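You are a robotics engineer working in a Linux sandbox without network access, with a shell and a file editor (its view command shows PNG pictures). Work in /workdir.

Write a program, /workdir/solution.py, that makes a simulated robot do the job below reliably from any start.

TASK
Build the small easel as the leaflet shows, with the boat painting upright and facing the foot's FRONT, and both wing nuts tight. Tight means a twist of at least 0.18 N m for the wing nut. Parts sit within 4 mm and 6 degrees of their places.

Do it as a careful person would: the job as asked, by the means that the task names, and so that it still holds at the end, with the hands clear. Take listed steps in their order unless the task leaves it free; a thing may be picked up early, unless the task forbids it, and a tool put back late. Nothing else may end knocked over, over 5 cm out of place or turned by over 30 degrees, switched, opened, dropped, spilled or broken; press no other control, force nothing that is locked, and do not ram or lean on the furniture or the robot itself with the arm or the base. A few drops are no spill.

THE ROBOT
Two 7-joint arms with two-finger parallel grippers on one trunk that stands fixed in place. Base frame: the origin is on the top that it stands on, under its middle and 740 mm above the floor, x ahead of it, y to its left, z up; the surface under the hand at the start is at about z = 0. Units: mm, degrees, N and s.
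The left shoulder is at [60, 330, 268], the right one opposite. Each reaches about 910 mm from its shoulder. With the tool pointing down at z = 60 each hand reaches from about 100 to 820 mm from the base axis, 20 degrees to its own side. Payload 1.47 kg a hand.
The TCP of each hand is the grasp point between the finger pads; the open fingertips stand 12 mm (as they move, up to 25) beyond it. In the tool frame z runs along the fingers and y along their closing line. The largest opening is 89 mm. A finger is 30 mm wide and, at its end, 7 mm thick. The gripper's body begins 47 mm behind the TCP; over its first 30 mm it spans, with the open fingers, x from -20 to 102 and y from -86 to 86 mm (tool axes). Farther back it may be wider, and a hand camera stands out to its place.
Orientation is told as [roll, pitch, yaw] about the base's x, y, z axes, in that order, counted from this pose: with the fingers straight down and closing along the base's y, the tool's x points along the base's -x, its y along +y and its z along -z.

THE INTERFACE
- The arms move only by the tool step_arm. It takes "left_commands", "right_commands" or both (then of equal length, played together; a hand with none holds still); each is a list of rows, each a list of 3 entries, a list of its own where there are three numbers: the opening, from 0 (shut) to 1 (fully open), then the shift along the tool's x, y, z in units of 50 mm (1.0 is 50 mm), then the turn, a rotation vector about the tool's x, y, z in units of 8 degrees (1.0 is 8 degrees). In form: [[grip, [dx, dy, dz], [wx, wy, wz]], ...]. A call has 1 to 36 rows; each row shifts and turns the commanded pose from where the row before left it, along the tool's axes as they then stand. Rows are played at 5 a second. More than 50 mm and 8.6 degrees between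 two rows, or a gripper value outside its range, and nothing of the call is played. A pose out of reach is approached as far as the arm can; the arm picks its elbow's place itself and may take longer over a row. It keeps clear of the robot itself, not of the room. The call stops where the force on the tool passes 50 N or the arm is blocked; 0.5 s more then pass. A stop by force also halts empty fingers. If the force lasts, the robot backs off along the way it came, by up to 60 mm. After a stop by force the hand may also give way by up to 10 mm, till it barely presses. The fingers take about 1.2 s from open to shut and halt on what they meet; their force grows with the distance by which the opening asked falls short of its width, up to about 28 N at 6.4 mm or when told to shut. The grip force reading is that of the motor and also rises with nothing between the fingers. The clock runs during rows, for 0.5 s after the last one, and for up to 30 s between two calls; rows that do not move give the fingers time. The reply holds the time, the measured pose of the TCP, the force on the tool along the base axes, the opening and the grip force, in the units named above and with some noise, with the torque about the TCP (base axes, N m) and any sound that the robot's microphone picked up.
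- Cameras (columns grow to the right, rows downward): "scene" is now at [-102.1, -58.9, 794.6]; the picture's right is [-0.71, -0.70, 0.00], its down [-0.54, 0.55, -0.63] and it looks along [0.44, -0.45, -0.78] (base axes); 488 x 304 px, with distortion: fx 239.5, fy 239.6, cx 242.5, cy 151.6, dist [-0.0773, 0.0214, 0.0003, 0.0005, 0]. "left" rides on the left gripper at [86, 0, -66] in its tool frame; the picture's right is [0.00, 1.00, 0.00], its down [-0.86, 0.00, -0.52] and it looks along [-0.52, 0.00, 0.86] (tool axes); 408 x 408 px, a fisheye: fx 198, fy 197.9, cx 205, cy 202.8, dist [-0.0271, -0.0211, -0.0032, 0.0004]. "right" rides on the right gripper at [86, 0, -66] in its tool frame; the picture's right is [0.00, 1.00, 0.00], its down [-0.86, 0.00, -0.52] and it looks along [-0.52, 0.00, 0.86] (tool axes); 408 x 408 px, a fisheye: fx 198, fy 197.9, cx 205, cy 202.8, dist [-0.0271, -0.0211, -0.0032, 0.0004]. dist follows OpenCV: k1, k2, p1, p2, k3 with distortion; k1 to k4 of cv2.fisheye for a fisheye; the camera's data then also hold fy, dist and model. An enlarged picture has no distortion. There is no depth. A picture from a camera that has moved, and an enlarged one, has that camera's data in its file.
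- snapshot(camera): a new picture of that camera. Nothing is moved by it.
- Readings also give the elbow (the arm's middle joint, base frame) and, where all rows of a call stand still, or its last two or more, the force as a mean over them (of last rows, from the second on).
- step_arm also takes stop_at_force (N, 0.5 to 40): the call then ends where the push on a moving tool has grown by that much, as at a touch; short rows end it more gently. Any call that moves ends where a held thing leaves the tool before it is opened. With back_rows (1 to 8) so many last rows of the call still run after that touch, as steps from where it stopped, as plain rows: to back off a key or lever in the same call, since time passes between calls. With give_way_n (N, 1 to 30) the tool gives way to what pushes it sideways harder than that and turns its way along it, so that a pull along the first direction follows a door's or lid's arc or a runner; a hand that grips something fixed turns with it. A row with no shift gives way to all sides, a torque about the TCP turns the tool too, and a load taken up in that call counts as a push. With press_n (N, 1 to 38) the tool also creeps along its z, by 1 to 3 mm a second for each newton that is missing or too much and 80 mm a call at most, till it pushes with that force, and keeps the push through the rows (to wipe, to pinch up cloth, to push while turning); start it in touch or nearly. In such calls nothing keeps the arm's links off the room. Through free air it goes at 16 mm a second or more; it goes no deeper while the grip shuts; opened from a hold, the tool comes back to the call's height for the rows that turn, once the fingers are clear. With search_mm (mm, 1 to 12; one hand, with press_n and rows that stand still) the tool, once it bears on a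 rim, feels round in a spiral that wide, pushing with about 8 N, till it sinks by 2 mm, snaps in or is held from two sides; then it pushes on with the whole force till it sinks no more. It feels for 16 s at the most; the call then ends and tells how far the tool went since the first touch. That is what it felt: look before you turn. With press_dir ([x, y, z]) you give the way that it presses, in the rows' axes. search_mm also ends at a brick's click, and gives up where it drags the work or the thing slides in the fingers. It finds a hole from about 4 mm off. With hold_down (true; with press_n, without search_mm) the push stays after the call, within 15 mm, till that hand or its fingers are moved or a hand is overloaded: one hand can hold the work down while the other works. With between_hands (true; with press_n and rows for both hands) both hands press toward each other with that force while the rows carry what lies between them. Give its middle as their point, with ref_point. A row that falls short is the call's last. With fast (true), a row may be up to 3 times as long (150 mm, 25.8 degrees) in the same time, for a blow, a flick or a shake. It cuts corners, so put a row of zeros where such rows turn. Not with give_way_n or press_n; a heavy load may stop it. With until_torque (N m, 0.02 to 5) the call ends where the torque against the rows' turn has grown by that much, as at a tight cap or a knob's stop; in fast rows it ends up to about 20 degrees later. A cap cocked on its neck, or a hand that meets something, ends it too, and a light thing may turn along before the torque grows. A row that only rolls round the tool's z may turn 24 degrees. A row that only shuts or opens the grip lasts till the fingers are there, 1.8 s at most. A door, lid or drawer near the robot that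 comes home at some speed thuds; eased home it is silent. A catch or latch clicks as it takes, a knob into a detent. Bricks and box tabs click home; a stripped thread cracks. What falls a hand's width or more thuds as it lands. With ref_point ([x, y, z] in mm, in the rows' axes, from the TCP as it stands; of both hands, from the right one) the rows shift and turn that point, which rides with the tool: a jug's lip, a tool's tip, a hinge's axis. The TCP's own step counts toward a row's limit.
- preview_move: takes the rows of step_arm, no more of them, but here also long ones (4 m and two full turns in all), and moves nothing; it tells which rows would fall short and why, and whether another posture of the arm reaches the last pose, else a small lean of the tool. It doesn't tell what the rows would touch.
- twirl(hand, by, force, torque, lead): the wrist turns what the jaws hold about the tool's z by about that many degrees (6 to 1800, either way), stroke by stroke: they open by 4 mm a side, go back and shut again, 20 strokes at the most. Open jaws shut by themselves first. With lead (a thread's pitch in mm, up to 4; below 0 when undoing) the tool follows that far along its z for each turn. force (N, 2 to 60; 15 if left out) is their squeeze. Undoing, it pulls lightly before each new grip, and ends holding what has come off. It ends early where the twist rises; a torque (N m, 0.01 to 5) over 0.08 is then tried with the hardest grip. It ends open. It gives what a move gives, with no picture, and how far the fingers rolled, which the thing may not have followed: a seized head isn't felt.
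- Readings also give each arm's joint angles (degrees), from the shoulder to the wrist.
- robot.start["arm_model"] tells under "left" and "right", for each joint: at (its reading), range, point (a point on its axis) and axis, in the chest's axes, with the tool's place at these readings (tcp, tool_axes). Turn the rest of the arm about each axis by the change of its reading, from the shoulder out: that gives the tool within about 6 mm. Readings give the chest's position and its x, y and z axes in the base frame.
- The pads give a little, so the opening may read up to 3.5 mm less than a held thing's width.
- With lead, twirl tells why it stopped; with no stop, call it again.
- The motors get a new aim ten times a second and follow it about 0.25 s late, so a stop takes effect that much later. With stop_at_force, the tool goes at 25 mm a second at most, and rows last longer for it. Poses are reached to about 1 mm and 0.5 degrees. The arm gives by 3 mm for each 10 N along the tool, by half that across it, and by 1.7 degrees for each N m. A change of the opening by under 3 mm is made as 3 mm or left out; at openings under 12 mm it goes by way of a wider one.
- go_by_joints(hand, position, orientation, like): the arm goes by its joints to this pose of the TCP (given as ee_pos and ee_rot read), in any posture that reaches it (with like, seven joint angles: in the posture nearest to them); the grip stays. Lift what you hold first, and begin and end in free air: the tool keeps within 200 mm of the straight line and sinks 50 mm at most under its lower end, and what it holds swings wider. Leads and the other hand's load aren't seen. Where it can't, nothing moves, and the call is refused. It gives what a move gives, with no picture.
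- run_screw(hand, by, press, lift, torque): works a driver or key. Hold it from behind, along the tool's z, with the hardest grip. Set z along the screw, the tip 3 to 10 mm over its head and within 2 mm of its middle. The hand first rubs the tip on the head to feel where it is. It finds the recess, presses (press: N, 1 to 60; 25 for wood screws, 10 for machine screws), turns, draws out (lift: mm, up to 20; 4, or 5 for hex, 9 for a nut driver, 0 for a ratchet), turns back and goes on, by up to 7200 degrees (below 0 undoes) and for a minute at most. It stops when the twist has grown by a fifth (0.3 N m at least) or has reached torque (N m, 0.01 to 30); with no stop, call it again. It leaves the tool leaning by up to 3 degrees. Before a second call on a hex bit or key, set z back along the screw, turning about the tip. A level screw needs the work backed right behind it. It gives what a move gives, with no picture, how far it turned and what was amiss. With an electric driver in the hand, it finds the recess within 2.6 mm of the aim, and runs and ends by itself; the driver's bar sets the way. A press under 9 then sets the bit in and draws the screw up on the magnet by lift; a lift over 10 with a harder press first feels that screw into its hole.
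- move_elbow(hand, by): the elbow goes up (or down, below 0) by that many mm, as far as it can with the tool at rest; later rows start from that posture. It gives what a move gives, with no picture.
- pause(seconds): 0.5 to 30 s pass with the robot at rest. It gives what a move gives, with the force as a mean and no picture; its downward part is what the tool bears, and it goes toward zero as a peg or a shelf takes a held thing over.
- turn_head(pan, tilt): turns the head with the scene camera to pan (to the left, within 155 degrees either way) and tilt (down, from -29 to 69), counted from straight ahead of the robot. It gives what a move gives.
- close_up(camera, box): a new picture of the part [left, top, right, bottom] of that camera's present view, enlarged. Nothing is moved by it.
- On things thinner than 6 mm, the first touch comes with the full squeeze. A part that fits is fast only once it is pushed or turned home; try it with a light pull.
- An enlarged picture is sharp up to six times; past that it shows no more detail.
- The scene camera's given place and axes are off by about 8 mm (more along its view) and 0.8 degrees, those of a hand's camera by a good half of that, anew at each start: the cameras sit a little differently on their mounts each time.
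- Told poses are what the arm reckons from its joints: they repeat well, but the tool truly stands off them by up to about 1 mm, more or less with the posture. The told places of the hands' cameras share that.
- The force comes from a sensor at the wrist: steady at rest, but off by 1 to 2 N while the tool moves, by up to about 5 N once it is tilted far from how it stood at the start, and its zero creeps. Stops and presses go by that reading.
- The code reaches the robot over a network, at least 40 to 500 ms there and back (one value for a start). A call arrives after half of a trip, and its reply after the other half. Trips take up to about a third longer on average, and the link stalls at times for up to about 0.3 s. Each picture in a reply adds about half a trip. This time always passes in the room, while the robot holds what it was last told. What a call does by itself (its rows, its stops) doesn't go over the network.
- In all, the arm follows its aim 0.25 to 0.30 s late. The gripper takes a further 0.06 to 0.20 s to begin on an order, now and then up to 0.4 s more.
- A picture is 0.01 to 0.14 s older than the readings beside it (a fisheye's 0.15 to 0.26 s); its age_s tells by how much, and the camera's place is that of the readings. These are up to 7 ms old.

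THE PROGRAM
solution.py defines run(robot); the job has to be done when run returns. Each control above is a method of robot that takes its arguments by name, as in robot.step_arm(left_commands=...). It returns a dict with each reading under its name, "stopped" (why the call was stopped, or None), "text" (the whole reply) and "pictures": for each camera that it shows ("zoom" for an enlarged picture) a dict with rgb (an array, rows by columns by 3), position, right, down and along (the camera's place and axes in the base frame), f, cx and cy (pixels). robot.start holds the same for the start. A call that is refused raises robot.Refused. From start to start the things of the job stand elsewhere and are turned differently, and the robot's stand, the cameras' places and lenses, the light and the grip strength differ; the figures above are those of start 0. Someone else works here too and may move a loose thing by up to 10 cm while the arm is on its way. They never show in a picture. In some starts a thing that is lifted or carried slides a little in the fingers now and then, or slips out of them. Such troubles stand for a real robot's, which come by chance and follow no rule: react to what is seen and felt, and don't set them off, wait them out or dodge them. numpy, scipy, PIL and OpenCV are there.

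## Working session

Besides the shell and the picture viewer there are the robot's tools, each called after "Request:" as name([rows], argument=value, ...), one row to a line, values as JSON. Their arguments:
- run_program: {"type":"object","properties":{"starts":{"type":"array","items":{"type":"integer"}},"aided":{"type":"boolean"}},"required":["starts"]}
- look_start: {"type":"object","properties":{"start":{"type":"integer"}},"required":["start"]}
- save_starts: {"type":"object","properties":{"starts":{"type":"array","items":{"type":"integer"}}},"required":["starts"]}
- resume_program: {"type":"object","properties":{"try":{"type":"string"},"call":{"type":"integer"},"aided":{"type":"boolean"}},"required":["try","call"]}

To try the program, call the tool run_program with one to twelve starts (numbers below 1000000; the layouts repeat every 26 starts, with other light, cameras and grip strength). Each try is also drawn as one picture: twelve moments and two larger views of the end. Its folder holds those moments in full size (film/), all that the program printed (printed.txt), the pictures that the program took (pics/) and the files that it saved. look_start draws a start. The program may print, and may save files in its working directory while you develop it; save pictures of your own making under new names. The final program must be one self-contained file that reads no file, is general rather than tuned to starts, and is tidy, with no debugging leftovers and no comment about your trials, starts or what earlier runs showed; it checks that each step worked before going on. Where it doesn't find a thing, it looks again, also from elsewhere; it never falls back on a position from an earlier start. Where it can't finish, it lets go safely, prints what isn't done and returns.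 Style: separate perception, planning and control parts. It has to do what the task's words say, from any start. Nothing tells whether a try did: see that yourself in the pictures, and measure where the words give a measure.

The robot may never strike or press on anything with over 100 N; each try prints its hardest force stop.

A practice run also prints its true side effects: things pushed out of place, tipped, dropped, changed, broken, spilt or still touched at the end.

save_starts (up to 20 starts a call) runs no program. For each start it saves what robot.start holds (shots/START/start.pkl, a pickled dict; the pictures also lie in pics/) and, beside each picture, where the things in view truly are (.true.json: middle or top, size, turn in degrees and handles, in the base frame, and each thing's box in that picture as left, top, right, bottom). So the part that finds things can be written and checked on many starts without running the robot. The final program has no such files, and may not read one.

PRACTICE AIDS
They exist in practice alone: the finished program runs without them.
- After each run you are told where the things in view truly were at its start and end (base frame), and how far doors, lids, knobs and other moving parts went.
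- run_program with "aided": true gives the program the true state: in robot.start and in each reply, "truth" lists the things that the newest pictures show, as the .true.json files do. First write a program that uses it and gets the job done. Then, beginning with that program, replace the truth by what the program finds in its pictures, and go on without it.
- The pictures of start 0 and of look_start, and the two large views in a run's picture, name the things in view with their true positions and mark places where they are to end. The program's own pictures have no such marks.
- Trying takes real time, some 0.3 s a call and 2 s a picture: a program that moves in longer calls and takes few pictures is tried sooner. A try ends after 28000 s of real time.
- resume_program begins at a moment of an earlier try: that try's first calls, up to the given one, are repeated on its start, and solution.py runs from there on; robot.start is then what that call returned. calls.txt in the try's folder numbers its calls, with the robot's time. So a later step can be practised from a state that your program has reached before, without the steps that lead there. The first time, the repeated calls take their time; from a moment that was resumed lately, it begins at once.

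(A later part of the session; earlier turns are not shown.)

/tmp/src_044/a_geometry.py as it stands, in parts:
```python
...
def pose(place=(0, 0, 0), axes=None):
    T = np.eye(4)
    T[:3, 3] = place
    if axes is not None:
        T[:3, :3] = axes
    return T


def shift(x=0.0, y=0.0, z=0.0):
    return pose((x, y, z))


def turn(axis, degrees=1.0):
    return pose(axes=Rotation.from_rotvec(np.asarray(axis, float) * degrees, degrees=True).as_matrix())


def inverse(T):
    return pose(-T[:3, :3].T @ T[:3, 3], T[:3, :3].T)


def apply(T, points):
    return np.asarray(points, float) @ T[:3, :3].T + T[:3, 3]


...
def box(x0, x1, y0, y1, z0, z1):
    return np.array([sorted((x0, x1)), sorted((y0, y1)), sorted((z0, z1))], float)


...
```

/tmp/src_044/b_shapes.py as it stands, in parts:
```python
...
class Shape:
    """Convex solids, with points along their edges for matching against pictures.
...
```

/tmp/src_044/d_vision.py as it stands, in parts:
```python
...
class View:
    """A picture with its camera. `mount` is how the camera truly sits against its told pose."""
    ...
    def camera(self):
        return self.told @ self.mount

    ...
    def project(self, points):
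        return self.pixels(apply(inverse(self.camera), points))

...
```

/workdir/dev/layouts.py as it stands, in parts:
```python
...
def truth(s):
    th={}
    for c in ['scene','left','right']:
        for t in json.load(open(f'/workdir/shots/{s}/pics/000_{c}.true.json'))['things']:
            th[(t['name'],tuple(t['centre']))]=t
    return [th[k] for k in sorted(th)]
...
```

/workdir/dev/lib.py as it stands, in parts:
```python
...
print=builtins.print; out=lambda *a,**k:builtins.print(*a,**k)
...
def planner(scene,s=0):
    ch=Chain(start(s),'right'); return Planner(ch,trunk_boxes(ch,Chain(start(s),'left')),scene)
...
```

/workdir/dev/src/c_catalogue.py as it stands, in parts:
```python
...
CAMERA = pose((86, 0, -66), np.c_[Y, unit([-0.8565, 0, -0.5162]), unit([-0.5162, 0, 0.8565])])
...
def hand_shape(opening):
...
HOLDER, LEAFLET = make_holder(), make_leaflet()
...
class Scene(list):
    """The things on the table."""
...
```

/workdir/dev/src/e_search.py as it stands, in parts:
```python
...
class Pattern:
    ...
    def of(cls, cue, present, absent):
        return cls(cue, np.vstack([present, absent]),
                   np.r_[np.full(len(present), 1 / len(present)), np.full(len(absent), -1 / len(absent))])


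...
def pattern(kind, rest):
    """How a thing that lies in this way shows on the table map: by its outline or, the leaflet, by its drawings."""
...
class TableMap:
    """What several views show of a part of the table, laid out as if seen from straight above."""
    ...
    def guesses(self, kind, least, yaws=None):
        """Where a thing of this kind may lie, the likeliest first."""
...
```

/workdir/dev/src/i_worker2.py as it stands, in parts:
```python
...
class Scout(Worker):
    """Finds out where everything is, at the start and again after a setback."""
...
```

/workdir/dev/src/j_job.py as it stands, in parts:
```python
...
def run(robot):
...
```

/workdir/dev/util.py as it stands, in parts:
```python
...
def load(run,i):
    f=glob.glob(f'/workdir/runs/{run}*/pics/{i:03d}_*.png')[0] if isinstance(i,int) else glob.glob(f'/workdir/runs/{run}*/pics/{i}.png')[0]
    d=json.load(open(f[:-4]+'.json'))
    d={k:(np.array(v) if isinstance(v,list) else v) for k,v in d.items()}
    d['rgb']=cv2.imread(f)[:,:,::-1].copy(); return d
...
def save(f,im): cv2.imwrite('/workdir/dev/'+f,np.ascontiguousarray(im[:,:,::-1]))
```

View /tmp/m.png

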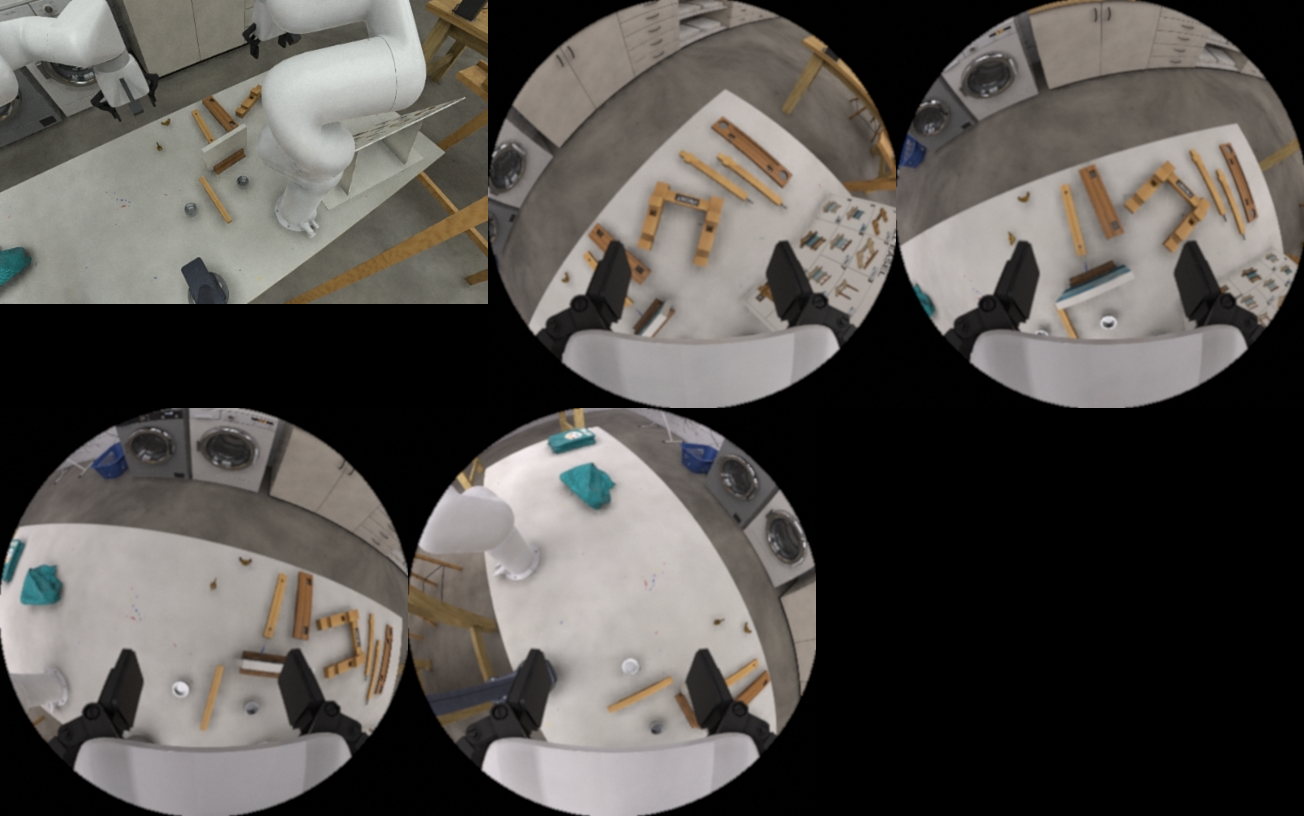

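```bash
cd /workdir/dev; cat src/d_vision.py; cat util.py; cat ../runs/046_start156/pics/012_right.json; sed -n 1,30p ../runs/046_start156/calls.txt
```

```text
# ======================================================================================
# Perception, part 1: pictures, and fitting shapes to their edges
# ======================================================================================

class View:
    """A picture with its camera. `mount` is how the camera truly sits against its told pose."""

    def __init__(self, picture, mount=None, blockers=()):
        self.picture = picture
        self.rgb = picture['rgb']
        self.told = pose(picture['position'], np.c_[picture['right'], picture['down'], picture['along']])
        self.mount = np.eye(4) if mount is None else mount
        self.blockers = list(blockers)
        self.size = np.array(self.rgb.shape[1::-1])
        self.smooth = cv2.GaussianBlur(self.rgb.astype(np.float32), (0, 0), 0.7)

    @property
    def camera(self):
        return self.told @ self.mount

    def pixels(self, local):
        """Where points, given in the camera's frame, lie in the picture."""
        p = self.picture
        x, y, z = np.moveaxis(local, -1, 0)
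        if p.get('model') == 'fisheye':
            r = np.hypot(x, y) + 1e-9
            t = np.minimum(np.arctan2(r, z), 1.3)
            gain = t * np.polyval(np.r_[p['dist'][::-1], 1], t * t) / r
        else:
            gain = 1 / np.maximum(z, 1e-3)
            if 'dist' in p:
                r2 = np.minimum((x * x + y * y) * gain * gain, 2.5)
                gain = gain * (1 + p['dist'][0] * r2 + p['dist'][1] * r2 * r2)
        return np.stack([p['f'] * x * gain + p['cx'], p.get('fy', p['f']) * y * gain + p['cy']], -1)

    def project(self, points):
        return self.pixels(apply(inverse(self.camera), points))

    def within(self, pixels, border=3):
        inside = ((pixels > border) & (pixels < self.size - 1 - border)).all(-1)
        if self.picture.get('model') == 'fisheye':
            inside &= np.linalg.norm(pixels - self.size / 2, axis=-1) < self.size[0] / 2 - 6 - border
        return inside

    def clear(self, points, things=()):
        """Which points are hidden neither by the gripper nor by the (shape, pose) pairs."""
        seen = np.ones(len(points), bool)
        for shape, T in self.blockers + list(things):
            back = inverse(T)
            seen[seen] = ~shape.hides(apply(back, points[seen]), apply(back, self.camera[:3, 3]))
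        return seen

    def sample(self, pixels):
        flat = np.clip(pixels, -9, 9999).astype(np.float32).reshape(len(pixels), -1, 2)
        values = cv2.remap(self.smooth, flat[..., 0], flat[..., 1], cv2.INTER_LINEAR, borderMode=cv2.BORDER_REPLICATE)
        return values.reshape(pixels.shape[:-1] + (3,))


def tones(rgb):
    """Lightness, red against blue, and green against both, on a scale that the exposure does not change."""
    return np.log(rgb + 12) @ np.array([[1 / 3, 1, -0.5], [1 / 3, 0, 1], [1 / 3, -1, -0.5]], np.float32)


def warmth(tone):
    """From 0 to 1, how much a colour is that of wood or brass and not that of the grey table."""
    return np.clip((tone[..., 1] - 0.24) / 0.24, 0, 1)


class EdgeScan:
    """The edges of a shape that a view should show, with the picture's contrast across each."""

    STEPS = 2

    def __init__(self, view, shape, T, pivot, reach, others=()):
        edges = shape.edges
        to_camera = inverse(view.camera) @ T
        eye = inverse(to_camera)[:3, 3]
        sight = unit(eye - edges[:, :3])
        first, second = np.sum(edges[:, 6:9] * sight, 1), np.sum(edges[:, 9:12] * sight, 1)
        kind = edges[:, 12]
        outline = (first * second < 0) & (kind != Shape.GROOVE)
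        keep = np.where(outline, (np.maximum(first, second) > 0.06) | (kind == Shape.ROUND),
                        (np.minimum(first, second) > 0) & (kind != Shape.ROUND))
        keep &= np.abs(np.sum(edges[:, 3:6] * sight, 1)) < 0.97
        local = apply(to_camera, edges[:, :3])
        keep &= (local[:, 2] > 5) & view.within(view.pixels(local))
        keep[keep] = ~shape.hides(edges[keep, :3], eye)
        keep[keep] = view.clear(apply(T, edges[keep, :3]), others)
        self.view, self.count = view, int(keep.sum())
        if not self.count:
            return
        edges, local, self.outline = edges[keep], local[keep], outline[keep]
        self.points, self.pixels = edges[:, :3], view.pixels(local)
        slope = np.stack([view.pixels(local + 0.01 * axis) - self.pixels for axis in np.eye(3)], -1) / 0.01
        along = unit(np.einsum('nij,nj->ni', slope, edges[:, 3:6] @ to_camera[:3, :3].T))
        normals = np.c_[-along[:, 1], along[:, 0]]
        across = np.einsum('ni,nij->nj', normals, slope)
        outward = np.sum(across * ((edges[:, 6:9] + edges[:, 9:12]) @ to_camera[:3, :3].T), 1)
        flip = np.where(outward < 0, -1.0, 1.0)[:, None]
        self.normals, self.scale = normals * flip, np.linalg.norm(across, axis=1)
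        across = unit(across * flip) @ (inverse(pivot) @ view.camera)[:3, :3].T
        self.jacobian = np.c_[across, np.radians(np.cross(apply(inverse(pivot) @ T, self.points), across))]
        self._read(along, int(np.clip(np.ceil(reach * np.median(self.scale)), 3, 70)))
        self.warm = edges[:, 13] > 0
        sides = np.where(self.outline[:, None], self.inner, np.minimum(self.inner, self.outer))
        self.contrast *= np.where(self.warm[:, None], 0.15 + 0.85 * sides, 1)

    def _read(self, along, half):
        k = self.STEPS
        offsets = np.arange(-(half + 2) * k, (half + 2) * k + 1) / k
        lines = self.pixels[:, None] + offsets[:, None] * self.normals[:, None]
        colours = sum(self.view.sample(lines + side * along[:, None]) for side in (-1.5, 0, 1.5)) / 3
        profile = tones(colours)
        self.steepness = np.linalg.norm(colours[:, 3 * k:-k] - colours[:, k:-3 * k], axis=2)
        self.offsets = offsets[2 * k:-2 * k]
        self.inner, self.outer = warmth(profile[:, :-4 * k]), warmth(profile[:, 4 * k:])
        change = profile[:, 3 * k:-k] - profile[:, k:-3 * k]
        self.contrast = np.linalg.norm(change, axis=2) * self.view.within(lines[:, 2 * k:-2 * k], 1)

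    def votes(self, twists, blur):
        """How well the picture bears out each small motion of the shape."""
        merit = np.clip((self.contrast - 0.02) / 0.16, 0, 1)
        merit += 0.7 * (self.outline & self.warm)[:, None] * np.clip(self.inner - self.outer, 0, 1)
        width = max(blur * np.median(self.scale) * self.STEPS, 1)
        merit = cv2.dilate(merit.astype(np.float32), np.ones((1, int(width) | 1), np.uint8))
        merit = cv2.GaussianBlur(merit, (int(4 * width) | 1, 1), 0.7 * width)
        merit[:, [0, -1]] = 0
        moved = (twists @ (self.jacobian * self.scale[:, None] * self.STEPS).T).round().astype(int)
        columns = np.clip(moved + merit.shape[1] // 2, 0, merit.shape[1] - 1)
        return merit[np.arange(self.count), columns].sum(1)

    def nearest(self, spread):
        """For each point the likeliest edge: how many mm off it lies, and how far to trust it."""
        c = self.contrast
        peak = np.zeros_like(c, bool)
        peak[:, 1:-1] = (c[:, 1:-1] >= c[:, :-2]) & (c[:, 1:-1] > c[:, 2:])
        width = np.maximum(spread * self.scale, 1.2)[:, None]
        merit = peak * np.clip(c - 0.02, 0, 0.25) * np.exp(-0.5 * (self.offsets / width) ** 2)
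        rows, best = np.arange(self.count), np.clip(merit.argmax(1), 2, c.shape[1] - 3)
        trust = np.clip((c[rows, best] - 0.025) / 0.07, 0, 1) * (merit.max(1) > 1e-4)
        best += np.argmax([self.steepness[rows, best + d] for d in (-1, 0, 1)], 0) - 1
        before, at, after = (self.steepness[rows, best + d] for d in (-1, 0, 1))
        fine = np.clip(0.5 * (before - after) / np.minimum(before - 2 * at + after, -1e-9), -1, 1)
        return (self.offsets[best] + fine / self.STEPS) / self.scale, trust


@dataclass
class Fit:
    """A fitted pose; `support` is the share of the outline in view that the pictures bear out, `merit` how sharply."""

    pose: np.ndarray
    support: float = 0.0
    merit: float = 0.0
    points: int = 0
    information: np.ndarray = None


def fit_shape(shape, guess, views, spread, pivot=None, others=()):
    """Fit a shape's pose to the views.

    `spread` tells how far off the guess may be: three shifts and three turns in the axes of
    `pivot`, which is by default the shape's middle with the base's axes.
    """
    pivot = pose(apply(guess, shape.middle)) if pivot is None else pivot
    spread = np.asarray(spread, float)
    size = np.linalg.norm(apply(inverse(pivot) @ guess, shape.corners), axis=1).max()
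    sway = np.hypot(spread[:3].max(), np.radians(spread[3:].max()) * size * 0.7)
    twist = np.zeros(6)
    chance = np.random.default_rng(0)

    def scans(reach):
        moved = pivot @ twist_pose(twist)
        found = [EdgeScan(view, shape, moved @ inverse(pivot) @ guess, pose(moved[:3, 3], pivot[:3, :3]), reach, others)
                 for view in views]
        return [scan for scan in found if scan.count]

    share = 1.0
    while sway * share > 0.5:
        trials = chance.normal(size=(700, 6)) * spread * share
        trials[0] = 0
        found = scans(3 * sway * share)
        if not found:
            return Fit(guess)
        votes = sum(scan.votes(trials, 0.22 * sway * share) for scan in found) / sum(scan.count for scan in found)
        twist += trials[np.argmax(votes - 0.003 * np.sum(((twist + trials) / spread) ** 2, 1))]
        share *= 0.45
    for width in (1.2, 0.8, 0.6, 0.45, 0.45):
        found = scans(2.5 * width)
        if not found:
            return Fit(guess)
        misses, trust = np.concatenate([scan.nearest(width) for scan in found], 1)
        scale, outline, jacobian = (np.concatenate([getattr(scan, name) for scan in found])
                                    for name in ('scale', 'outline', 'jacobian'))
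        noise = np.hypot(0.5, 0.9 / scale)
        weight = trust / (1 + (misses / np.maximum(width, 0.8 / scale)) ** 2) ** 2 / noise ** 2 * min(1, 100 / len(scale))
        # Blur makes a whole outline look wider or narrower, which must not be taken for distance.
        swell = 0.4 * outline / scale
        shared = weight * swell / np.sqrt(1 + weight @ swell ** 2)
        weighted = jacobian.T * weight - np.outer(jacobian.T @ shared, shared)
        information = weighted @ jacobian
        twist += np.linalg.solve(information + np.diag(spread ** -2), weighted @ misses - twist / spread ** 2)
    agrees = (np.abs(misses) < np.maximum(0.7, 1.2 / scale)) & (trust > 0.2)
    return Fit(pivot @ twist_pose(twist) @ inverse(pivot) @ guess,
               agrees[outline].sum() / max(outline.sum(), 12), np.mean(trust / (1 + (2 * misses / noise) ** 2)),
               int(agrees.sum()), information)


def calibrate(shape, guess, groups):
    """How the hand's camera sits on its mount, from groups of views of one thing; and the thing's pose."""
    pivot = pose(apply(guess, shape.middle))
    arm_error = np.diag([0.3] * 3 + [0.1] * 3) ** 2
    state = np.zeros(12)

    def unpack(values):
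        return twist_pose(values[:6]), pivot @ twist_pose(values[6:]) @ inverse(pivot) @ guess

    def misses(values):
        mount, T = unpack(values)
        parts = [values[:6] / [4, 4, 4, 0.6, 0.6, 0.6], [(T[2, 3] / 0.7)], T[2, :2] / 0.003]
        for view, fit, weight in fits:
            seen = view.camera @ inverse(view.told @ mount) @ T
            parts.append(weight @ pose_twist(inverse(pivot) @ seen @ inverse(fit.pose) @ pivot))
        return np.concatenate(parts)

    for spread in ([7, 7, 5, 0.6, 0.6, 2], [2, 2, 2, 0.5, 0.5, 0.5], [0.9, 0.9, 0.9, 0.3, 0.3, 0.3]):
        mount, T = unpack(state)
        fits = []
        for views in groups:
            for view in views:
                view.mount = mount
            fit = fit_shape(shape, T, views, spread, pivot)
            if fit.support > 0.55:
                doubt = np.linalg.inv(fit.information + 1e-3 * np.eye(6)) + arm_error
                fits.append((views[0], fit, np.linalg.cholesky(np.linalg.inv(doubt)).T))
        state = least_squares(misses, state, loss='soft_l1').x
    print('calib', len(fits), state.round(2), np.abs(misses(state)[9:]).reshape(-1, 6).max(1).round(1), [round(f.support, 2) for _, f, _ in fits])  # DEV
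    return unpack(state) if len(fits) >= 3 else None
import json,cv2,numpy as np,glob,os,sys
np.set_printoptions(precision=2,suppress=True,linewidth=170)
def load(run,i):
    f=glob.glob(f'/workdir/runs/{run}*/pics/{i:03d}_*.png')[0] if isinstance(i,int) else glob.glob(f'/workdir/runs/{run}*/pics/{i}.png')[0]
    d=json.load(open(f[:-4]+'.json'))
    d={k:(np.array(v) if isinstance(v,list) else v) for k,v in d.items()}
    d['rgb']=cv2.imread(f)[:,:,::-1].copy(); return d
def grid(ims,cols):
    H=max(i.shape[0] for i in ims);W=max(i.shape[1] for i in ims)
    ims=[cv2.copyMakeBorder(i,0,H-i.shape[0],0,W-i.shape[1],0) for i in ims]
    while len(ims)%cols: ims.append(ims[0]*0)
    return np.vstack([np.hstack(ims[i:i+cols]) for i in range(0,len(ims),cols)])
def save(f,im): cv2.imwrite('/workdir/dev/'+f,np.ascontiguousarray(im[:,:,::-1]))
{"position": [383.4, -475.9, 489.5], "right": [-0.7637, -0.6456, -0.0016], "down": [-0.6314, 0.7475, -0.2063], "along": [0.1345, -0.1566, -0.9785], "f": 198.0, "cx": 205.0, "cy": 202.8, "fy": 197.9, "dist": [-0.0271, -0.0211, -0.0032, 0.0004], "model": "fisheye", "age_s": 0.169}1 3.2 s step_arm
2 5.3 s go_by_joints
3 7.7 s go_by_joints
4 10.2 s step_arm
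5 11.3 s step_arm
6 13.4 s go_by_joints
7 15.4 s go_by_joints
8 16.9 s pause
9 17.2 s snapshot
10 19.2 s go_by_joints
11 20.6 s pause
12 21.0 s snapshot
13 22.7 s go_by_joints
14 24.4 s go_by_joints
15 25.8 s pause
16 26.2 s snapshot
17 28.6 s go_by_joints
18 30.0 s pause
19 30.4 s snapshot
20 44.6 s go_by_joints
21 46.3 s go_by_joints
22 47.7 s pause
23 48.0 s snapshot
24 48.6 s close_up
25 51.0 s go_by_joints
26 52.5 s pause
27 52.8 s snapshot
28 53.4 s close_up
29 56.0 s go_by_joints
30 57.4 s pause
```

```bash
cd /workdir/dev; sed -n 1,215p src/g_planning.py
```

```text
# ======================================================================================
# Planning, part 2: free ways, grasps and places to look from
# ======================================================================================

TABLE = Boxes.of([box(-2000, 2000, -2000, 2000, -100, 0)])
PARKED = np.array([-25.0, -30, 0, 105, 0, 105, -25])
HOVER = 55
SWIVELS = (0, 35, -35, 65, -65)


def raised(T, height):
    return shift(z=height) @ T


def line(A, B, step=8.0):
    """Poses along the straight way between two poses."""
    distance, angle = apart(A, B)
    return np.array([between(A, B, share) for share in np.linspace(0, 1, int(max(distance / step, angle / 4)) + 2)])


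def trunk_boxes(working, idle):
    """What the working arm must not meet of the robot: its own pedestal, the head's mast and the parked arm."""
    pedestals = [box(x - 22, x + 22, y - 22, y + 22, 0, z + 20) for x, y, z in (working.shoulder, idle.shoulder)]
    parked = idle.links(PARKED) + hand_boxes(WIDEST).at(idle.forward(PARKED)[0])
    return Boxes.of(pedestals + [box(-10, 10, -10, 10, 0, 900)], radius=42) + parked.at(np.eye(4), 22)


def nearest_place(scene, kind, T):
    return min(scene.free_places(kind), key=lambda place: apart(scene.foot.pose @ place, T)[0])


def letting_go(kind, grasp, target):
    """The tool's pose for leaving a thing in the target pose.

    A wing nut that was taken from the side is left tipped on its rim, from where it falls upright.
    """
    tool = target @ grasp.tool
    if kind is not NUT or tool[2, 2] < -0.4:
        return tool
    rim = pose(target[:3, 3] + 8.5 * tool[:3, 2])
    return rim @ turn(np.cross(Z, tool[:3, 2]), 32) @ inverse(rim) @ tool


@dataclass
class Transfer:
    """How to bring a thing to a target pose: the grasp, the jaws' opening round it, and the postures over both ends.

    Without an `entry` posture the thing is not lifted but pulled over the table.
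    """

    thing: Thing
    target: np.ndarray
    grasp: Grasp
    opening: float
    hover: np.ndarray
    entry: np.ndarray
    cost: float


@dataclass
class Outlook:
    """A part's turn in a rehearsal: a planner for the scene as it would be then, the part's double in it, and the cost."""

    planner: 'Planner'
    double: Thing
    cost: float

    def cost_from(self, T, moved=None):
        """The cost of building the part in if it, or another thing of the scene, lay in this pose."""
        scene = self.planner.scene
        moved = moved or self.double
        before = [thing.pose for thing in scene]
        scene.move(moved, T)
        transfer = self.planner.fitting(self.double)
        for thing, earlier in zip(scene, before):
            thing.pose = earlier
        return transfer.cost if transfer else np.inf


class Planner:
    """Plans for one arm among the things on the table."""

    SLACK = 14
    ROOM = 16
    FINGER_ROOM = 18
    AWKWARD = 8

    def __init__(self, chain, trunk, scene):
        self.chain, self.trunk, self.scene = chain, trunk, scene
        self.fog = Boxes.of([])
        self.known = {}
        self.shunned = []

    def expect_unknown(self, height):
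        """Keep off everything up to this height, all round the arm's pedestal, for what may stand there unseen."""
        sides = [shift(*self.chain.shoulder[:2]) @ turn(Z, angle) for angle in range(0, 360, 90)]
        self.fog = Boxes.of([box(180, 2000, -2000, 2000, 0, height)] if height else []).at(sides)

    def things(self, without=()):
        """The boxes of the table, which comes first, and of the things."""
        return sum((thing.kind.shape.boxes.at(thing.pose, thing.doubt) for thing in self.scene if thing not in without), TABLE)

    def obstacles(self, without=()):
        return self.things(without) + self.fog

    def tool_room(self, tools, bulk, obstacles):
        """The room that is left round `bulk`, boxes that ride with the tool, at each of the poses."""
        return bulk.at(tools).gaps(obstacles + self.trunk).reshape(-1, len(bulk.radii)).min(1)

    def arm_room(self, postures, obstacles):
        """The room round the arm's links in each of the postures."""
        count = len(np.atleast_2d(postures))
        return self.chain.links(postures).gaps(obstacles + self.trunk[1:]).reshape(-1, count).min(0)

    def strain(self, postures):
        """A cost that grows toward the joints' limits, the stretched arm and the folded wrist."""
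        q = np.atleast_2d(postures)
        excess = [45 - self.chain.slack(q), 0.5 * (q[:, 3] - 150), 45 - q[:, 3], q[:, 5] - 105, -35 - q[:, 5],
                  0.5 * (np.abs(q[:, 4]) - 75), 0.6 * (22 - np.abs(q[:, 5])), 0.3 * np.abs(q[:, 2])]
        return (np.maximum(excess, 0) / 8).sum(0)

    def allowed(self, postures):
        q = np.atleast_2d(postures)
        return (self.chain.slack(q) > self.SLACK) & (q[:, 3] > 30) & (q[:, 3] < 177) & (q[:, 1] > -80) & (q[:, 5] < 132)

    def can_follow(self, tools, posture, obstacles):
        """The postures in which the arm follows the poses from about this one, or None if it can't."""
        q, reached = self.chain.solve(tools, np.tile(posture, (len(tools), 1)))
        steady = np.abs(np.diff(q, axis=0)).max(initial=0) < 25
        return q if reached.all() and steady and self.allowed(q).all() and self.arm_room(q, obstacles).min() > 0 else None

    def posture_for(self, tools, obstacles):
        """The easiest posture at the first pose from which the arm can follow all of them, and its strain."""
        best = None, np.inf
        for swivel in SWIVELS:
            options, reached = self.chain.postures(tools[0], swivel)
            ways = [self.can_follow(tools, posture, obstacles) for posture in options[reached]]
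            best = min([best] + [(q[0], self.strain(q).max()) for q in ways if q is not None], key=lambda way: way[1])
            if best[1] < self.AWKWARD or not (swivel or reached.any()):
                break
        return best

    def escape(self, tool, bulk, obstacles, posture=None):
        """The end of a short straight way out into free room, or None."""
        here = self.tool_room(tool, bulk, obstacles)[0]
        if here >= self.ROOM:
            return tool
        inward = unit((self.chain.shoulder - tool[:3, 3]) * [1, 1, 0])
        sideways = [unit(Z * rise + side) for rise in (0.7, 0.1) for side in ring(1, 0, count=12)]
        for direction in [Z, -tool[:3, 2], unit(Z + inward)] + sideways:
            tools = np.array([pose(direction * length) @ tool for length in range(0, 260, 5)])
            room = self.tool_room(tools, bulk, obstacles)
            free = np.argmax(room >= self.ROOM)
            if free and room[:free].min() > min(here - 0.5, 1.5):
                if posture is None or self.can_follow(tools[:free + 1], posture, TABLE) is not None:
                    return tools[free]
        return None

    def _waypoints(self, posture):
        """Postures with the tool higher up, nearer to the shoulder or farther off, and to either side."""
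        tool = self.chain.forward(posture)[0][0]
        reach = (tool[:3, 3] - self.chain.shoulder) * [1, 1, 0]
        steps = [*itertools.product((50, 110, 180, 260, 340), (0, 0.15, 0.35, -0.4), [0]),
                 *itertools.product((0, 120, 240), (0.03, 0.2), (-110, 110))]
        tools = np.array([pose(Z * rise - share * reach + aside * np.cross(Z, unit(reach))) @ tool for rise, share, aside in steps])
        q, ok = self.chain.solve(tools, np.tile(posture, (len(tools), 1)))
        return q[ok & self.allowed(q)]

    def route(self, start, goal, bulk, obstacles):
        """Postures by way of which the arm gets from one posture to another, or None."""
        nodes = np.vstack([start, goal, *map(self._waypoints, (start, goal, (start + goal) / 2))])
        tools = self.chain.forward(nodes)[0]
        places = tools[:, :3, 3]
        lengths = np.linalg.norm(nodes[:, None] - nodes, axis=2) + 0.3 * np.linalg.norm(places[:, None] - places, axis=2) + 15
        ends_room = self.tool_room(tools[:2], bulk, obstacles)

        def wanted(points):
            away = np.linalg.norm(points[:, None] - places[:2], axis=2)
            return np.minimum(np.minimum(ends_room - 1, 6) + 0.15 * away, self.ROOM).min(1)

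        def free(a, b):
            count = int(np.abs(nodes[a] - nodes[b]) @ [12, 12, 6, 8, 4, 5, 2.5] / 22) + 3
            q = np.linspace(nodes[a], nodes[b], count)
            passed = self.chain.forward(q)[0]
            return ((self.tool_room(passed, bulk, obstacles) >= wanted(passed[:, :3, 3])).all()
                    and self.arm_room(q, obstacles).min() > min(0, self.arm_room(start, obstacles)[0] - 1))

        cramped = self.tool_room(tools, bulk, obstacles) < wanted(places)
        lengths[cramped] = lengths[:, cramped] = np.inf
        checked = set()
        for _ in range(600):
            total, before = dijkstra(lengths, indices=0, return_predecessors=True)
            if not np.isfinite(total[1]):
                break
            path = [1]
            while path[0]:
                path.insert(0, before[path[0]])
            for a, b in sorted(zip(path, path[1:]), key=min):
                if (a, b) not in checked and not free(a, b):
                    lengths[a, b] = lengths[b, a] = np.inf
                    lengths[[a, b]] += 3
                    break
                checked.add((a, b))
            else:
                return nodes[path[1:]]
        return None

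    def way(self, start, goal, bulk, obstacles):
        """A whole way between two postures: a pose to leave by, postures to pass, and the last pose; or None."""
        ends = []
        for posture in (start, goal):
            tool = self.chain.forward(posture)[0][0]
            clear = self.escape(tool, bulk, obstacles, posture)
```

```bash
cd /workdir/dev; sed -n 215,480p src/g_planning.py
```

```text
            clear = self.escape(tool, bulk, obstacles, posture)
            clear = tool if clear is None else clear
            ends.append((tool, clear, self.chain.solve(clear, posture)[0][0]))
        postures = self.route(ends[0][2], ends[1][2], bulk, obstacles)
        return None if postures is None else (ends[0][1], postures, ends[1][0])

    def _once(self, method, tool, obstacles, *more):
        """The method's result for this tool pose among these obstacles, worked out only once."""
        key = method.__name__, (tool.round(2) + 0).tobytes(), hash(obstacles.frames.tobytes() + obstacles.radii.tobytes())
            self.known[key] = method(tool, obstacles, *more)

    def picking(self, tool, obstacles, width):
        """The jaws' opening, the posture over the thing and a cost for taking hold in this pose; None if it won't do."""
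        if tool[2, 2] > -0.4 or abs(tool[2, 1]) > 0.15:
            return None
        if self.tool_room(tool, hand_boxes(width), obstacles)[0] < 0.5:
            return None
        way = line(raised(tool, HOVER), tool)
        for narrowness, spare in enumerate((22, 14, 9, 6)):
            opening = min(width + spare, WIDEST)
            if self.tool_room(way, hand_boxes(opening), obstacles[1:]).min() > min(spare / 4, 3):
                posture, strain = self.posture_for(way, obstacles)
                return None if posture is None else (opening, posture, strain + narrowness)
        return None

    def placing(self, tool, obstacles, width, kind, target):
        """The posture over the target and a cost for letting go in this pose; None if it won't do."""
        opened = hand_boxes(min(width + 8, WIDEST))
        if self.tool_room(tool, opened, obstacles)[0] < 0.3:
            return None
        for_good = min(apart(self.scene.foot.pose @ place, target)[0] for place in kind.places) < 5
        if not for_good:
            way = line(raised(tool, HOVER), tool)
        else:
            above = raised(tool, kind.travel)
            way = np.vstack([line(kind.waiting(target) @ inverse(target) @ tool, above), line(above, tool)])
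        room = self.tool_room(way, hand_boxes(width), obstacles[1:]).min()
        posture, strain = self.posture_for(way, obstacles) if room > 0.3 else (None, 0)
        bulk = hand_boxes(width) + kind.shape.boxes.at(inverse(tool) @ target)
        if (posture is None or self.escape(tool, opened, obstacles + kind.shape.boxes.at(target)) is None
                or self.escape(way[0], bulk, obstacles, posture) is None):
            return None
        if kind is NUT and for_good:
            strain += abs(self.chain.roll(posture) + 90) / 15
        return posture, strain + max(0, 4 - room) / 4

    def wariness(self, tool):
        """A cost for tool poses that have led to trouble before."""
        return sum(cost for T, cost in self.shunned if max(apart(tool, T)) < 6)

    def picks(self, thing, grasps, obstacles):
        """The grasps by which the thing can be taken, the better ones first, each with what `picking` tells."""
        for grasp in sorted(grasps, key=lambda grasp: grasp.cost):
            tool = thing.pose @ grasp.tool
            pick = self._once(self.picking, tool, obstacles, grasp.width)
            if pick:
                yield grasp, pick[0], pick[1], pick[2] + self.wariness(tool)

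    def placings(self, kind, grasp, targets, obstacles):
        """The targets at which a thing can be let go from this grasp, each with what `placing` tells."""
        for target in targets:
            tool = letting_go(kind, grasp, target)
            place = self._once(self.placing, tool, obstacles, grasp.width, kind, target)
            if place:
                yield target, place[0], place[1] + self.wariness(tool)

    def transfer(self, thing, targets, grasps):
        """The best way to bring the thing to one of the target poses, or None."""
        obstacles = self.obstacles([thing])
        best = None
        for grasp, opening, hover, taking in self.picks(thing, grasps, obstacles):
            if best and grasp.cost >= best.cost - 0.3:
                break
            if not best or grasp.cost + taking < best.cost:
                for target, entry, leaving in self.placings(thing.kind, grasp, targets, obstacles):
                    cost = grasp.cost + taking + leaving + np.abs(hover - entry).max() / 300
                    if not best or cost < best.cost:
                        best = Transfer(thing, target, grasp, opening, hover, entry, cost)
        return best

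    def targets(self, kind):
        turns = [turn(Z, angle) for angle in range(0, 360, 20)] if kind is NUT else kind.twins
        return [self.scene.foot.pose @ place @ T for place in self.scene.free_places(kind) for T in turns]

    def fitting(self, thing):
        """The best way to build the thing in from where it lies, or None."""
        return self.transfer(thing, self.targets(thing.kind), thing.kind.grasps)

    def passable(self, transfer):
        """Whether there is a way for the arm between the transfer's ends, with the thing in hand."""
        thing, grasp = transfer.thing, transfer.grasp
        bulk = hand_boxes(grasp.width) + thing.kind.shape.boxes.at(inverse(grasp.tool))
        return self.way(transfer.hover, transfer.entry, bulk, self.obstacles([thing])) is not None

    def next_fitting(self, kind):
        """The best way to build in any loose part of this kind, or None."""
        for _ in range(6):
            best = min(filter(None, map(self.fitting, self.scene.loose(kind))), key=lambda transfer: transfer.cost, default=None)
            if best is None or self.passable(best):
                return best
            self.shunned.append((best.target @ best.grasp.tool, 3))
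        return None

    def rehearse(self):
        """Go through the remaining steps in thought; returns an outlook for each part, in their order."""
        outlooks = {}
        scene = self.scene.copy()
        for kind in itertools.takewhile(lambda kind: scene.loose(kind), scene.steps_left()):
            planner = Planner(self.chain, self.trunk, scene)
            transfer = planner.next_fitting(kind)
            double = transfer.thing if transfer else min(scene.loose(kind), key=lambda thing: np.linalg.norm(thing.middle - self.chain.shoulder))
            outlooks[self.scene[scene.index(double)]] = Outlook(planner, double, transfer.cost if transfer else np.inf)
            place = nearest_place(scene, kind, transfer.target if transfer else double.pose)
            built = Thing(kind, scene.foot.pose @ place, 0.5, place)
            scene = Scene(built if thing is double else replace(thing) for thing in scene)
        return outlooks

    def free_spots(self, thing, reserved, rest):
        """Poses in which the thing would lie clear of the others and of the finished easel, the handiest first."""
        kind, shoulder = thing.kind, self.chain.shoulder
        standing = np.vstack([apply(other.pose, other.kind.shape.corners) for other in self.scene] + [shoulder, shoulder * [1, -1, 1]])
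        borders = ConvexHull(standing[:, :2]).equations
        grid = np.array(list(itertools.product(np.arange(100, 800, 25.0), np.arange(-900, 400, 25.0))))
        reach = np.linalg.norm(grid - shoulder[:2], axis=1)
        turns = range(0, 360 // min(len(kind.twins), 2), 20) if kind is not CUP else [0]
        lying = np.array([kind.resting(0, 0, yaw, rest) for yaw in turns])
        spots = np.array([shift(*place) @ lying for place in grid[(reach > 240) & (reach < 700)]]).reshape(-1, 4, 4)
        bounds = np.c_[kind.shape.corners.min(0), kind.shape.corners.max(0)]
        corners = spots[:, :2, :3] @ box_corners(bounds).T + spots[:, :2, 3:]
        spots = spots[(borders[:, :2] @ corners + borders[:, 2:]).max((1, 2)) < 0]
        easel = sum((part.shape.boxes.at(self.scene.foot.pose @ part.places, 15) for part in (LEDGE, UPRIGHT)), self.trunk)
        room = Boxes.of([bounds]).at(spots).gaps(self.obstacles([thing])[1:] + easel + reserved, 50)
        middles = spots[:, :3, :3] @ kind.shape.middle + spots[:, :3, 3]
        effort = (np.linalg.norm(middles - thing.middle, axis=1) / 4 - 3 * room
                  + np.abs(np.linalg.norm(middles - shoulder, axis=1) - 540) / 3)
        order = np.argsort(effort)
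        spots = spots[order[room[order] > 12]]
        return [*spots[:12], *spots[12::max(len(spots) // 60, 1)]]

    def carrying(self, thing, outlook, cost, reserved=Boxes.of([])):
        """A way to carry the thing to where building it in costs less than `cost`, or None.

        A wing nut that lies with its wings down can only be turned onto its side at first.
        """
        kind, later = thing.kind, outlook.planner
        grasps = [pick[0] for pick in itertools.islice(self.picks(thing, kind.grasps + kind.carries, self.obstacles([thing])), 30)]
        targets, obstacles = later.targets(kind), later.obstacles([outlook.double])
        if not any(grasp.cost + effort < cost for grasp in kind.grasps for _, _, effort in later.placings(kind, grasp, targets, obstacles)):
            return None
        overturned = kind is NUT and thing.pose[2, 2] < -0.3
        best, least = None, np.inf
        for spot in self.free_spots(thing, reserved, int(overturned)) if grasps else ():
            onward = 0 if overturned else outlook.cost_from(spot)
            transfer = self.transfer(thing, [spot @ twin for twin in kind.twins], grasps) if onward < min(cost, least) else None
            if transfer and onward + transfer.cost / 2 < least and self.passable(transfer):
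                best, least = transfer, onward + transfer.cost / 2 - 0.7
                if least < 2.3:
                    break
        return best

    def pulls(self, thing, lengths, bends):
        """The ways to pull the thing over the table toward the robot, straight or in a bow of so many degrees a mm."""
        group = self.scene.with_riders(thing)
        obstacles = self.obstacles(group)
        parts = self.things([other for other in self.scene if other in group or other.kind not in LEAFLET_STEPS])[1:]
        inward = unit((self.chain.shoulder - thing.middle) * [1, 1, 0])
        for grasp, opening, hover, effort in itertools.islice(self.picks(thing, thing.kind.pulls, self.obstacles([thing])), 8):
            tool = thing.pose @ grasp.tool
            bulk = sum((other.kind.shape.boxes.at(inverse(tool) @ other.pose) for other in group), hand_boxes(opening))
            room = min(self.tool_room(tool, bulk, obstacles[1:])[0] - 0.5, 8)
            ahead = inward if grasp.closes else unit(-tool[:3, 2] * [1, 1, 0])
            slants, share = ((0, 35, -35, 65, -65), 1) if grasp.closes else ((0, 14, -14), 0.45)
            for slant, curl in itertools.product(slants, share * np.array(bends)):
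                for length in lengths:
                    step = apply(turn(Z, slant + curl * length / 2), ahead) * length
                    moved = pose(thing.middle + step) @ turn(Z, curl * length) @ pose(-thing.middle)
                    way = line(tool, moved @ tool, 15)
                    if unit(step) @ inward < 0.3 or self.tool_room(way, bulk, obstacles[1:]).min() < room:
                        break
                    crowding = thing.kind.shape.boxes.at(moved @ thing.pose).gaps(parts).min() < self.FINGER_ROOM
                    if not crowding and self.can_follow(way, hover, obstacles) is not None:
                        cost = grasp.cost + effort + length / 60 + 0.7 * bool(slant) + 0.7 * bool(curl)
                        yield Transfer(thing, moved @ thing.pose, grasp, opening, hover, None, cost)

    def pulling(self, thing, outlook):
        """The best pull after which a far part can be built in, or at least be lifted; or None."""
        obstacles = self.obstacles([thing])
        best, least = None, outlook.cost - 3
        for pull in sorted(self.pulls(thing, range(30, 220, 30), (0, 0.4, -0.4)), key=lambda pull: pull.cost):
            if pull.cost / 2 > least - 0.5:
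                break
            picks = self.picks(replace(thing, pose=pull.target), thing.kind.grasps + thing.kind.carries, obstacles)
            lifting = min((grasp.cost + effort for grasp, _, _, effort in itertools.islice(picks, 4)), default=np.inf)
            cost = min(outlook.cost_from(pull.target), self.AWKWARD + lifting) + pull.cost / 2
            if cost < least:
                best, least = pull, cost
        return best

    def pulling_easel(self, outlook):
        """A short pull on the easel's foot that brings a part's place within reach, or None."""
        pulls = list(self.pulls(self.scene.foot, [42], (0, 0.3, -0.3, 0.58, -0.58)))
        costs = [outlook.cost_from(pull.target, outlook.planner.scene.foot) + pull.cost / 4 for pull in pulls]
        return pulls[np.argmin(costs)] if min(costs, default=np.inf) < outlook.cost else None

    def room_needed(self, thing, outlooks):
        """The room that has to be free for the fingers round a part or, if it lies far off, for pulling it nearer."""
        alone = Scene(other for other in self.scene if other is thing or other not in outlooks)
        pull = Planner(self.chain, self.trunk, alone).pulling(thing, outlooks[thing])
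        if pull is None:
            return thing.kind.shape.boxes.at(thing.pose, self.FINGER_ROOM)
        moving = hand_boxes(pull.opening).at(pull.grasp.tool) + thing.kind.shape.boxes
        return moving.at(line(thing.pose, pull.target, 20), 10) + thing.kind.shape.boxes.at(pull.target, self.FINGER_ROOM)

    def detour(self, thing, outlooks):
        """The next move that helps a part which could hardly be built in from where it lies, or None."""
        outlook = outlooks[thing]
        transfer = self.carrying(thing, outlook, outlook.cost - 3) or self.pulling(thing, outlook)
        if transfer or outlook.planner.pulling(outlook.double, outlook) or (outlook.cost < np.inf and not thing.kind.pulls):
            return transfer
        room = self.room_needed(thing, outlooks)
        in_the_way = [other for other in outlooks if other is not thing and other.kind.shape.boxes.at(other.pose).gaps(room).min() < 0]
        return next(filter(None, (self.carrying(other, outlooks[other], 2 * self.AWKWARD, room) for other in in_the_way)), None)

    def preparation(self):
        """The next move that has to come before the next step, for its sake or a later one's; or None."""
        outlooks = self.rehearse()
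        hindered = (thing for thing, outlook in outlooks.items() if outlook.cost > self.AWKWARD)
        transfer = next(filter(None, (self.detour(thing, outlooks) for thing in hindered)), None)
        first = next(iter(outlooks.values()), None)
        return transfer or (self.pulling_easel(first) if first and first.cost == np.inf else None)

    def regripping(self, nut):
        """How to take hold again of a nut on its stud, with the wrist free to turn it on; or None."""
        picks = self.picks(nut, NUT.grasps, self.obstacles([nut, *self.scene.built(UPRIGHT)]))
        transfers = [Transfer(nut, nut.pose, grasp, opening, hover, None, abs(self.chain.roll(hover) + 10))
                     for grasp, opening, hover, _ in picks]
        return min(transfers, key=lambda transfer: transfer.cost, default=None)

    def stations(self, target, distance, slants, bulk, bearings=range(0, 360, 30)):
        """Postures from which the hand's camera has the target in plain sight, the easiest first.

        A slant is the angle between the line of sight and the vertical; above 0 the tool leans further than the camera.
        """
        obstacles = self.obstacles()
        eyes = np.array([pose(target) @ turn(Z, way) @ pose(axes=TOOL_DOWN) @ turn(Y, 31 - slant)
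                         @ pose(axes=CAMERA[:3, :3]) @ shift(z=-distance) for slant in slants for way in bearings])
        tools = eyes @ inverse(CAMERA)
        near = target + unit(eyes[:, :3, 3] - target) * 75
        good = (self.tool_room(tools, bulk, obstacles) > self.ROOM) & (capsules(eyes[:, :3, 3], near, 4).gaps(self.things()) > 0)
        if not good.any():
            return np.zeros((0, 7))
        q, reached = self.chain.postures(tools[good])
        q = q[reached]
        if len(q):
            q = q[self.allowed(q) & (self.arm_room(q, obstacles) > 5)]
        return q[np.argsort(self.strain(q), kind='stable')]
```

```bash
cd /workdir/dev; cat > tl.py <<'E'
from lib import *
import json
def views_of(run,idx):
    out=[]
    for i in idx:
        p=load(run,i); cam=pose(p['position'],np.c_[p['right'],p['down'],p['along']]); T=cam@inverse(CAMERA)
        out.append(View(p,None,[(hand_shape(89),T)]))
    return out
if __name__=='__main__':
    vs=views_of('046_start156',[12,15,20,24])
    pl=planner(Scene())
    t=TableMap(vs,Scout.AREA,[(Shape.of(pl.trunk[:3]),np.eye(4))])
    g=t.guesses(LEAFLET,0.1)
    for q in g[:6]: print(round(q.x),round(q.y),q.yaw,round(float(q.score),2))
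    for s in range(26):
        L=[x for x in truth(s) if x['name']=='leaflet'][0]; print(s,np.round(L['centre']),round(L['yaw']),end=' | ')
    T=shift(78,-636)@turn(Z,84); pt=pattern(LEAFLET,0)
    ims=[]
    for v in vs[:2]:
        im=cv2.resize(v.rgb,None,fx=2,fy=2); px=v.project(apply(T,pt.points))
        for p,w in zip(px,pt.weights): cv2.circle(im,tuple((2*p).astype(int)),1,(255,0,0) if w>0 else (0,0,255),-1)
        ims.append(im)
    save('o.png',np.hstack(ims))
E
python tl.py
```

```text
81 -634 84.0 0.29
69 -739 80.0 0.24
591 -877 164.0 0.24
603 -637 272.0 0.22
594 176 228.0 0.22
639 149 204.0 0.22
0 [  78. -636.  133.] 84 | 1 [ 395. -489.  133.] 136 | 2 [ 387. -536.  133.] 142 | 3 [ 450. -654.  133.] 135 | 4 [ 387. -552.  133.] 142 | 5 [ 442. -596.  133.] 139 | 6 [ 468. -502.  133.] 133 | 7 [ 370. -564.  133.] 129 | 8 [ 382. -531.  133.] 133 | 9 [ 406. -508.  133.] 130 | 10 [ 433. -497.  133.] 131 | 11 [ 367. -670.  133.] 142 | 12 [ 401. -594.  133.] 133 | 13 [ 387. -548.  133.] 127 | 14 [ 411. -587.  133.] 138 | 15 [ 361. -608.  133.] 133 | 16 [ 443. -643.  133.] 143 | 17 [ 408. -493.  133.] 156 | 18 [ 446. -521.  133.] 141 | 19 [ 370. -561.  133.] 132 | 20 [ 395. -522.  133.] 143 | 21 [ 509. -557.  133.] 138 | 22 [ 422. -574.  133.] 132 | 23 [ 362. -532.  133.] 129 | 24 [ 373. -602.  133.] 123 | 25 [ 382. -549.  133.] 143 | 
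```

```bash
cd /workdir/dev; cat > tl2.py <<'E'
from tl import *
from multiprocessing import Pool
cv2.setNumThreads(1)
def job(run):
    s=int(run.split('start')[1]); fs=sorted(glob.glob(run+'/pics/*_right.png'))[1:6]
    idx=[int(os.path.basename(f)[:3]) for f in fs]
    if len(idx)<5: return ''
    vs=views_of(os.path.basename(run),idx)
    pl=planner(Scene())
    g=TableMap(vs[:4],Scout.AREA,[(Shape.of(pl.trunk[:3]),np.eye(4))]).guesses(LEAFLET,0.1)
    L=[x for x in truth(s%26) if x['name']=='leaflet'][0]
    good=[q for q in g if np.hypot(q.x-L['centre'][0],q.y-L['centre'][1])<15]
    far=[q for q in g if np.hypot(q.x-L['centre'][0],q.y-L['centre'][1])>200]
    x,y=L['centre'][:2]
    def near(v):
        f=TableMap(v,box(x-300,x+300,y-300,y+300,0,0)).guesses(LEAFLET,0.1,L['yaw']+np.arange(-6,7)); return f[0].score if f else 0
    return f"{s} {s%26} true {good[0].score if good else 0:.2f} rank {g.index(good[0]) if good else -1} second {g[1].score:.2f} far {far[0].score:.2f} | all {near(vs):.2f} last {near(vs[4:]):.2f} cam {vs[4].camera[:3,3].round()}"
with Pool(2) as p:
    for o in p.imap(job,sorted(glob.glob('/workdir/runs/04[3-6]_*'))): print(o,flush=True)
E
python tl2.py
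```

```text
40 14 true 0.63 rank 0 second 0.35 far 0.29 | all 0.64 last 0.60 cam [ 411. -584.  460.]
41 15 true 0.63 rank 0 second 0.33 far 0.28 | all 0.61 last 0.60 cam [ 368. -605.  461.]
40 14 true 0.62 rank 0 second 0.36 far 0.28 | all 0.63 last 0.60 cam [ 411. -583.  460.]
41 15 true 0.63 rank 0 second 0.33 far 0.28 | all 0.61 last 0.60 cam [ 369. -604.  461.]
130 0 true 0.31 rank 0 second 0.27 far 0.27 | all 0.61 last 0.61 cam [  83. -635.  460.]
131 1 true 0.55 rank 0 second 0.27 far 0.24 | all 0.58 last 0.66 cam [ 391. -478.  460.]
132 2 true 0.53 rank 0 second 0.30 far 0.29 | all 0.63 last 0.64 cam [ 488. -595.  444.]
133 3 true 0.63 rank 0 second 0.35 far 0.26 | all 0.63 last 0.61 cam [ 450. -655.  460.]
134 4 true 0.63 rank 0 second 0.32 far 0.29 | all 0.64 last 0.64 cam [ 393. -551.  460.]
135 5 true 0.60 rank 0 second 0.30 far 0.29 | all 0.63 last 0.62 cam [ 548. -653.  444.]
136 6 true 0.60 rank 0 second 0.33 far 0.27 | all 0.63 last 0.64 cam [ 470. -502.  460.]
137 7 true 0.65 rank 0 second 0.35 far 0.28 | all 0.65 last 0.60 cam [ 375. -563.  460.]
138 8 true 0.58 rank 0 second 0.35 far 0.25 | all 0.60 last 0.59 cam [ 385. -521.  460.]
139 9 true 0.57 rank 0 second 0.29 far 0.25 | all 0.65 last 0.65 cam [ 414. -506.  460.]
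140 10 true 0.59 rank 0 second 0.28 far 0.28 | all 0.62 last 0.63 cam [ 435. -500.  460.]
141 11 true 0.63 rank 0 second 0.36 far 0.26 | all 0.63 last 0.60 cam [ 375. -673.  460.]
156 0 true 0.29 rank 0 second 0.24 far 0.24 | all 0.37 last 0.20 cam [ 513. -328.  460.]
161 5 true 0.63 rank 0 second 0.37 far 0.31 | all 0.66 last 0.62 cam [ 444. -597.  461.]
```

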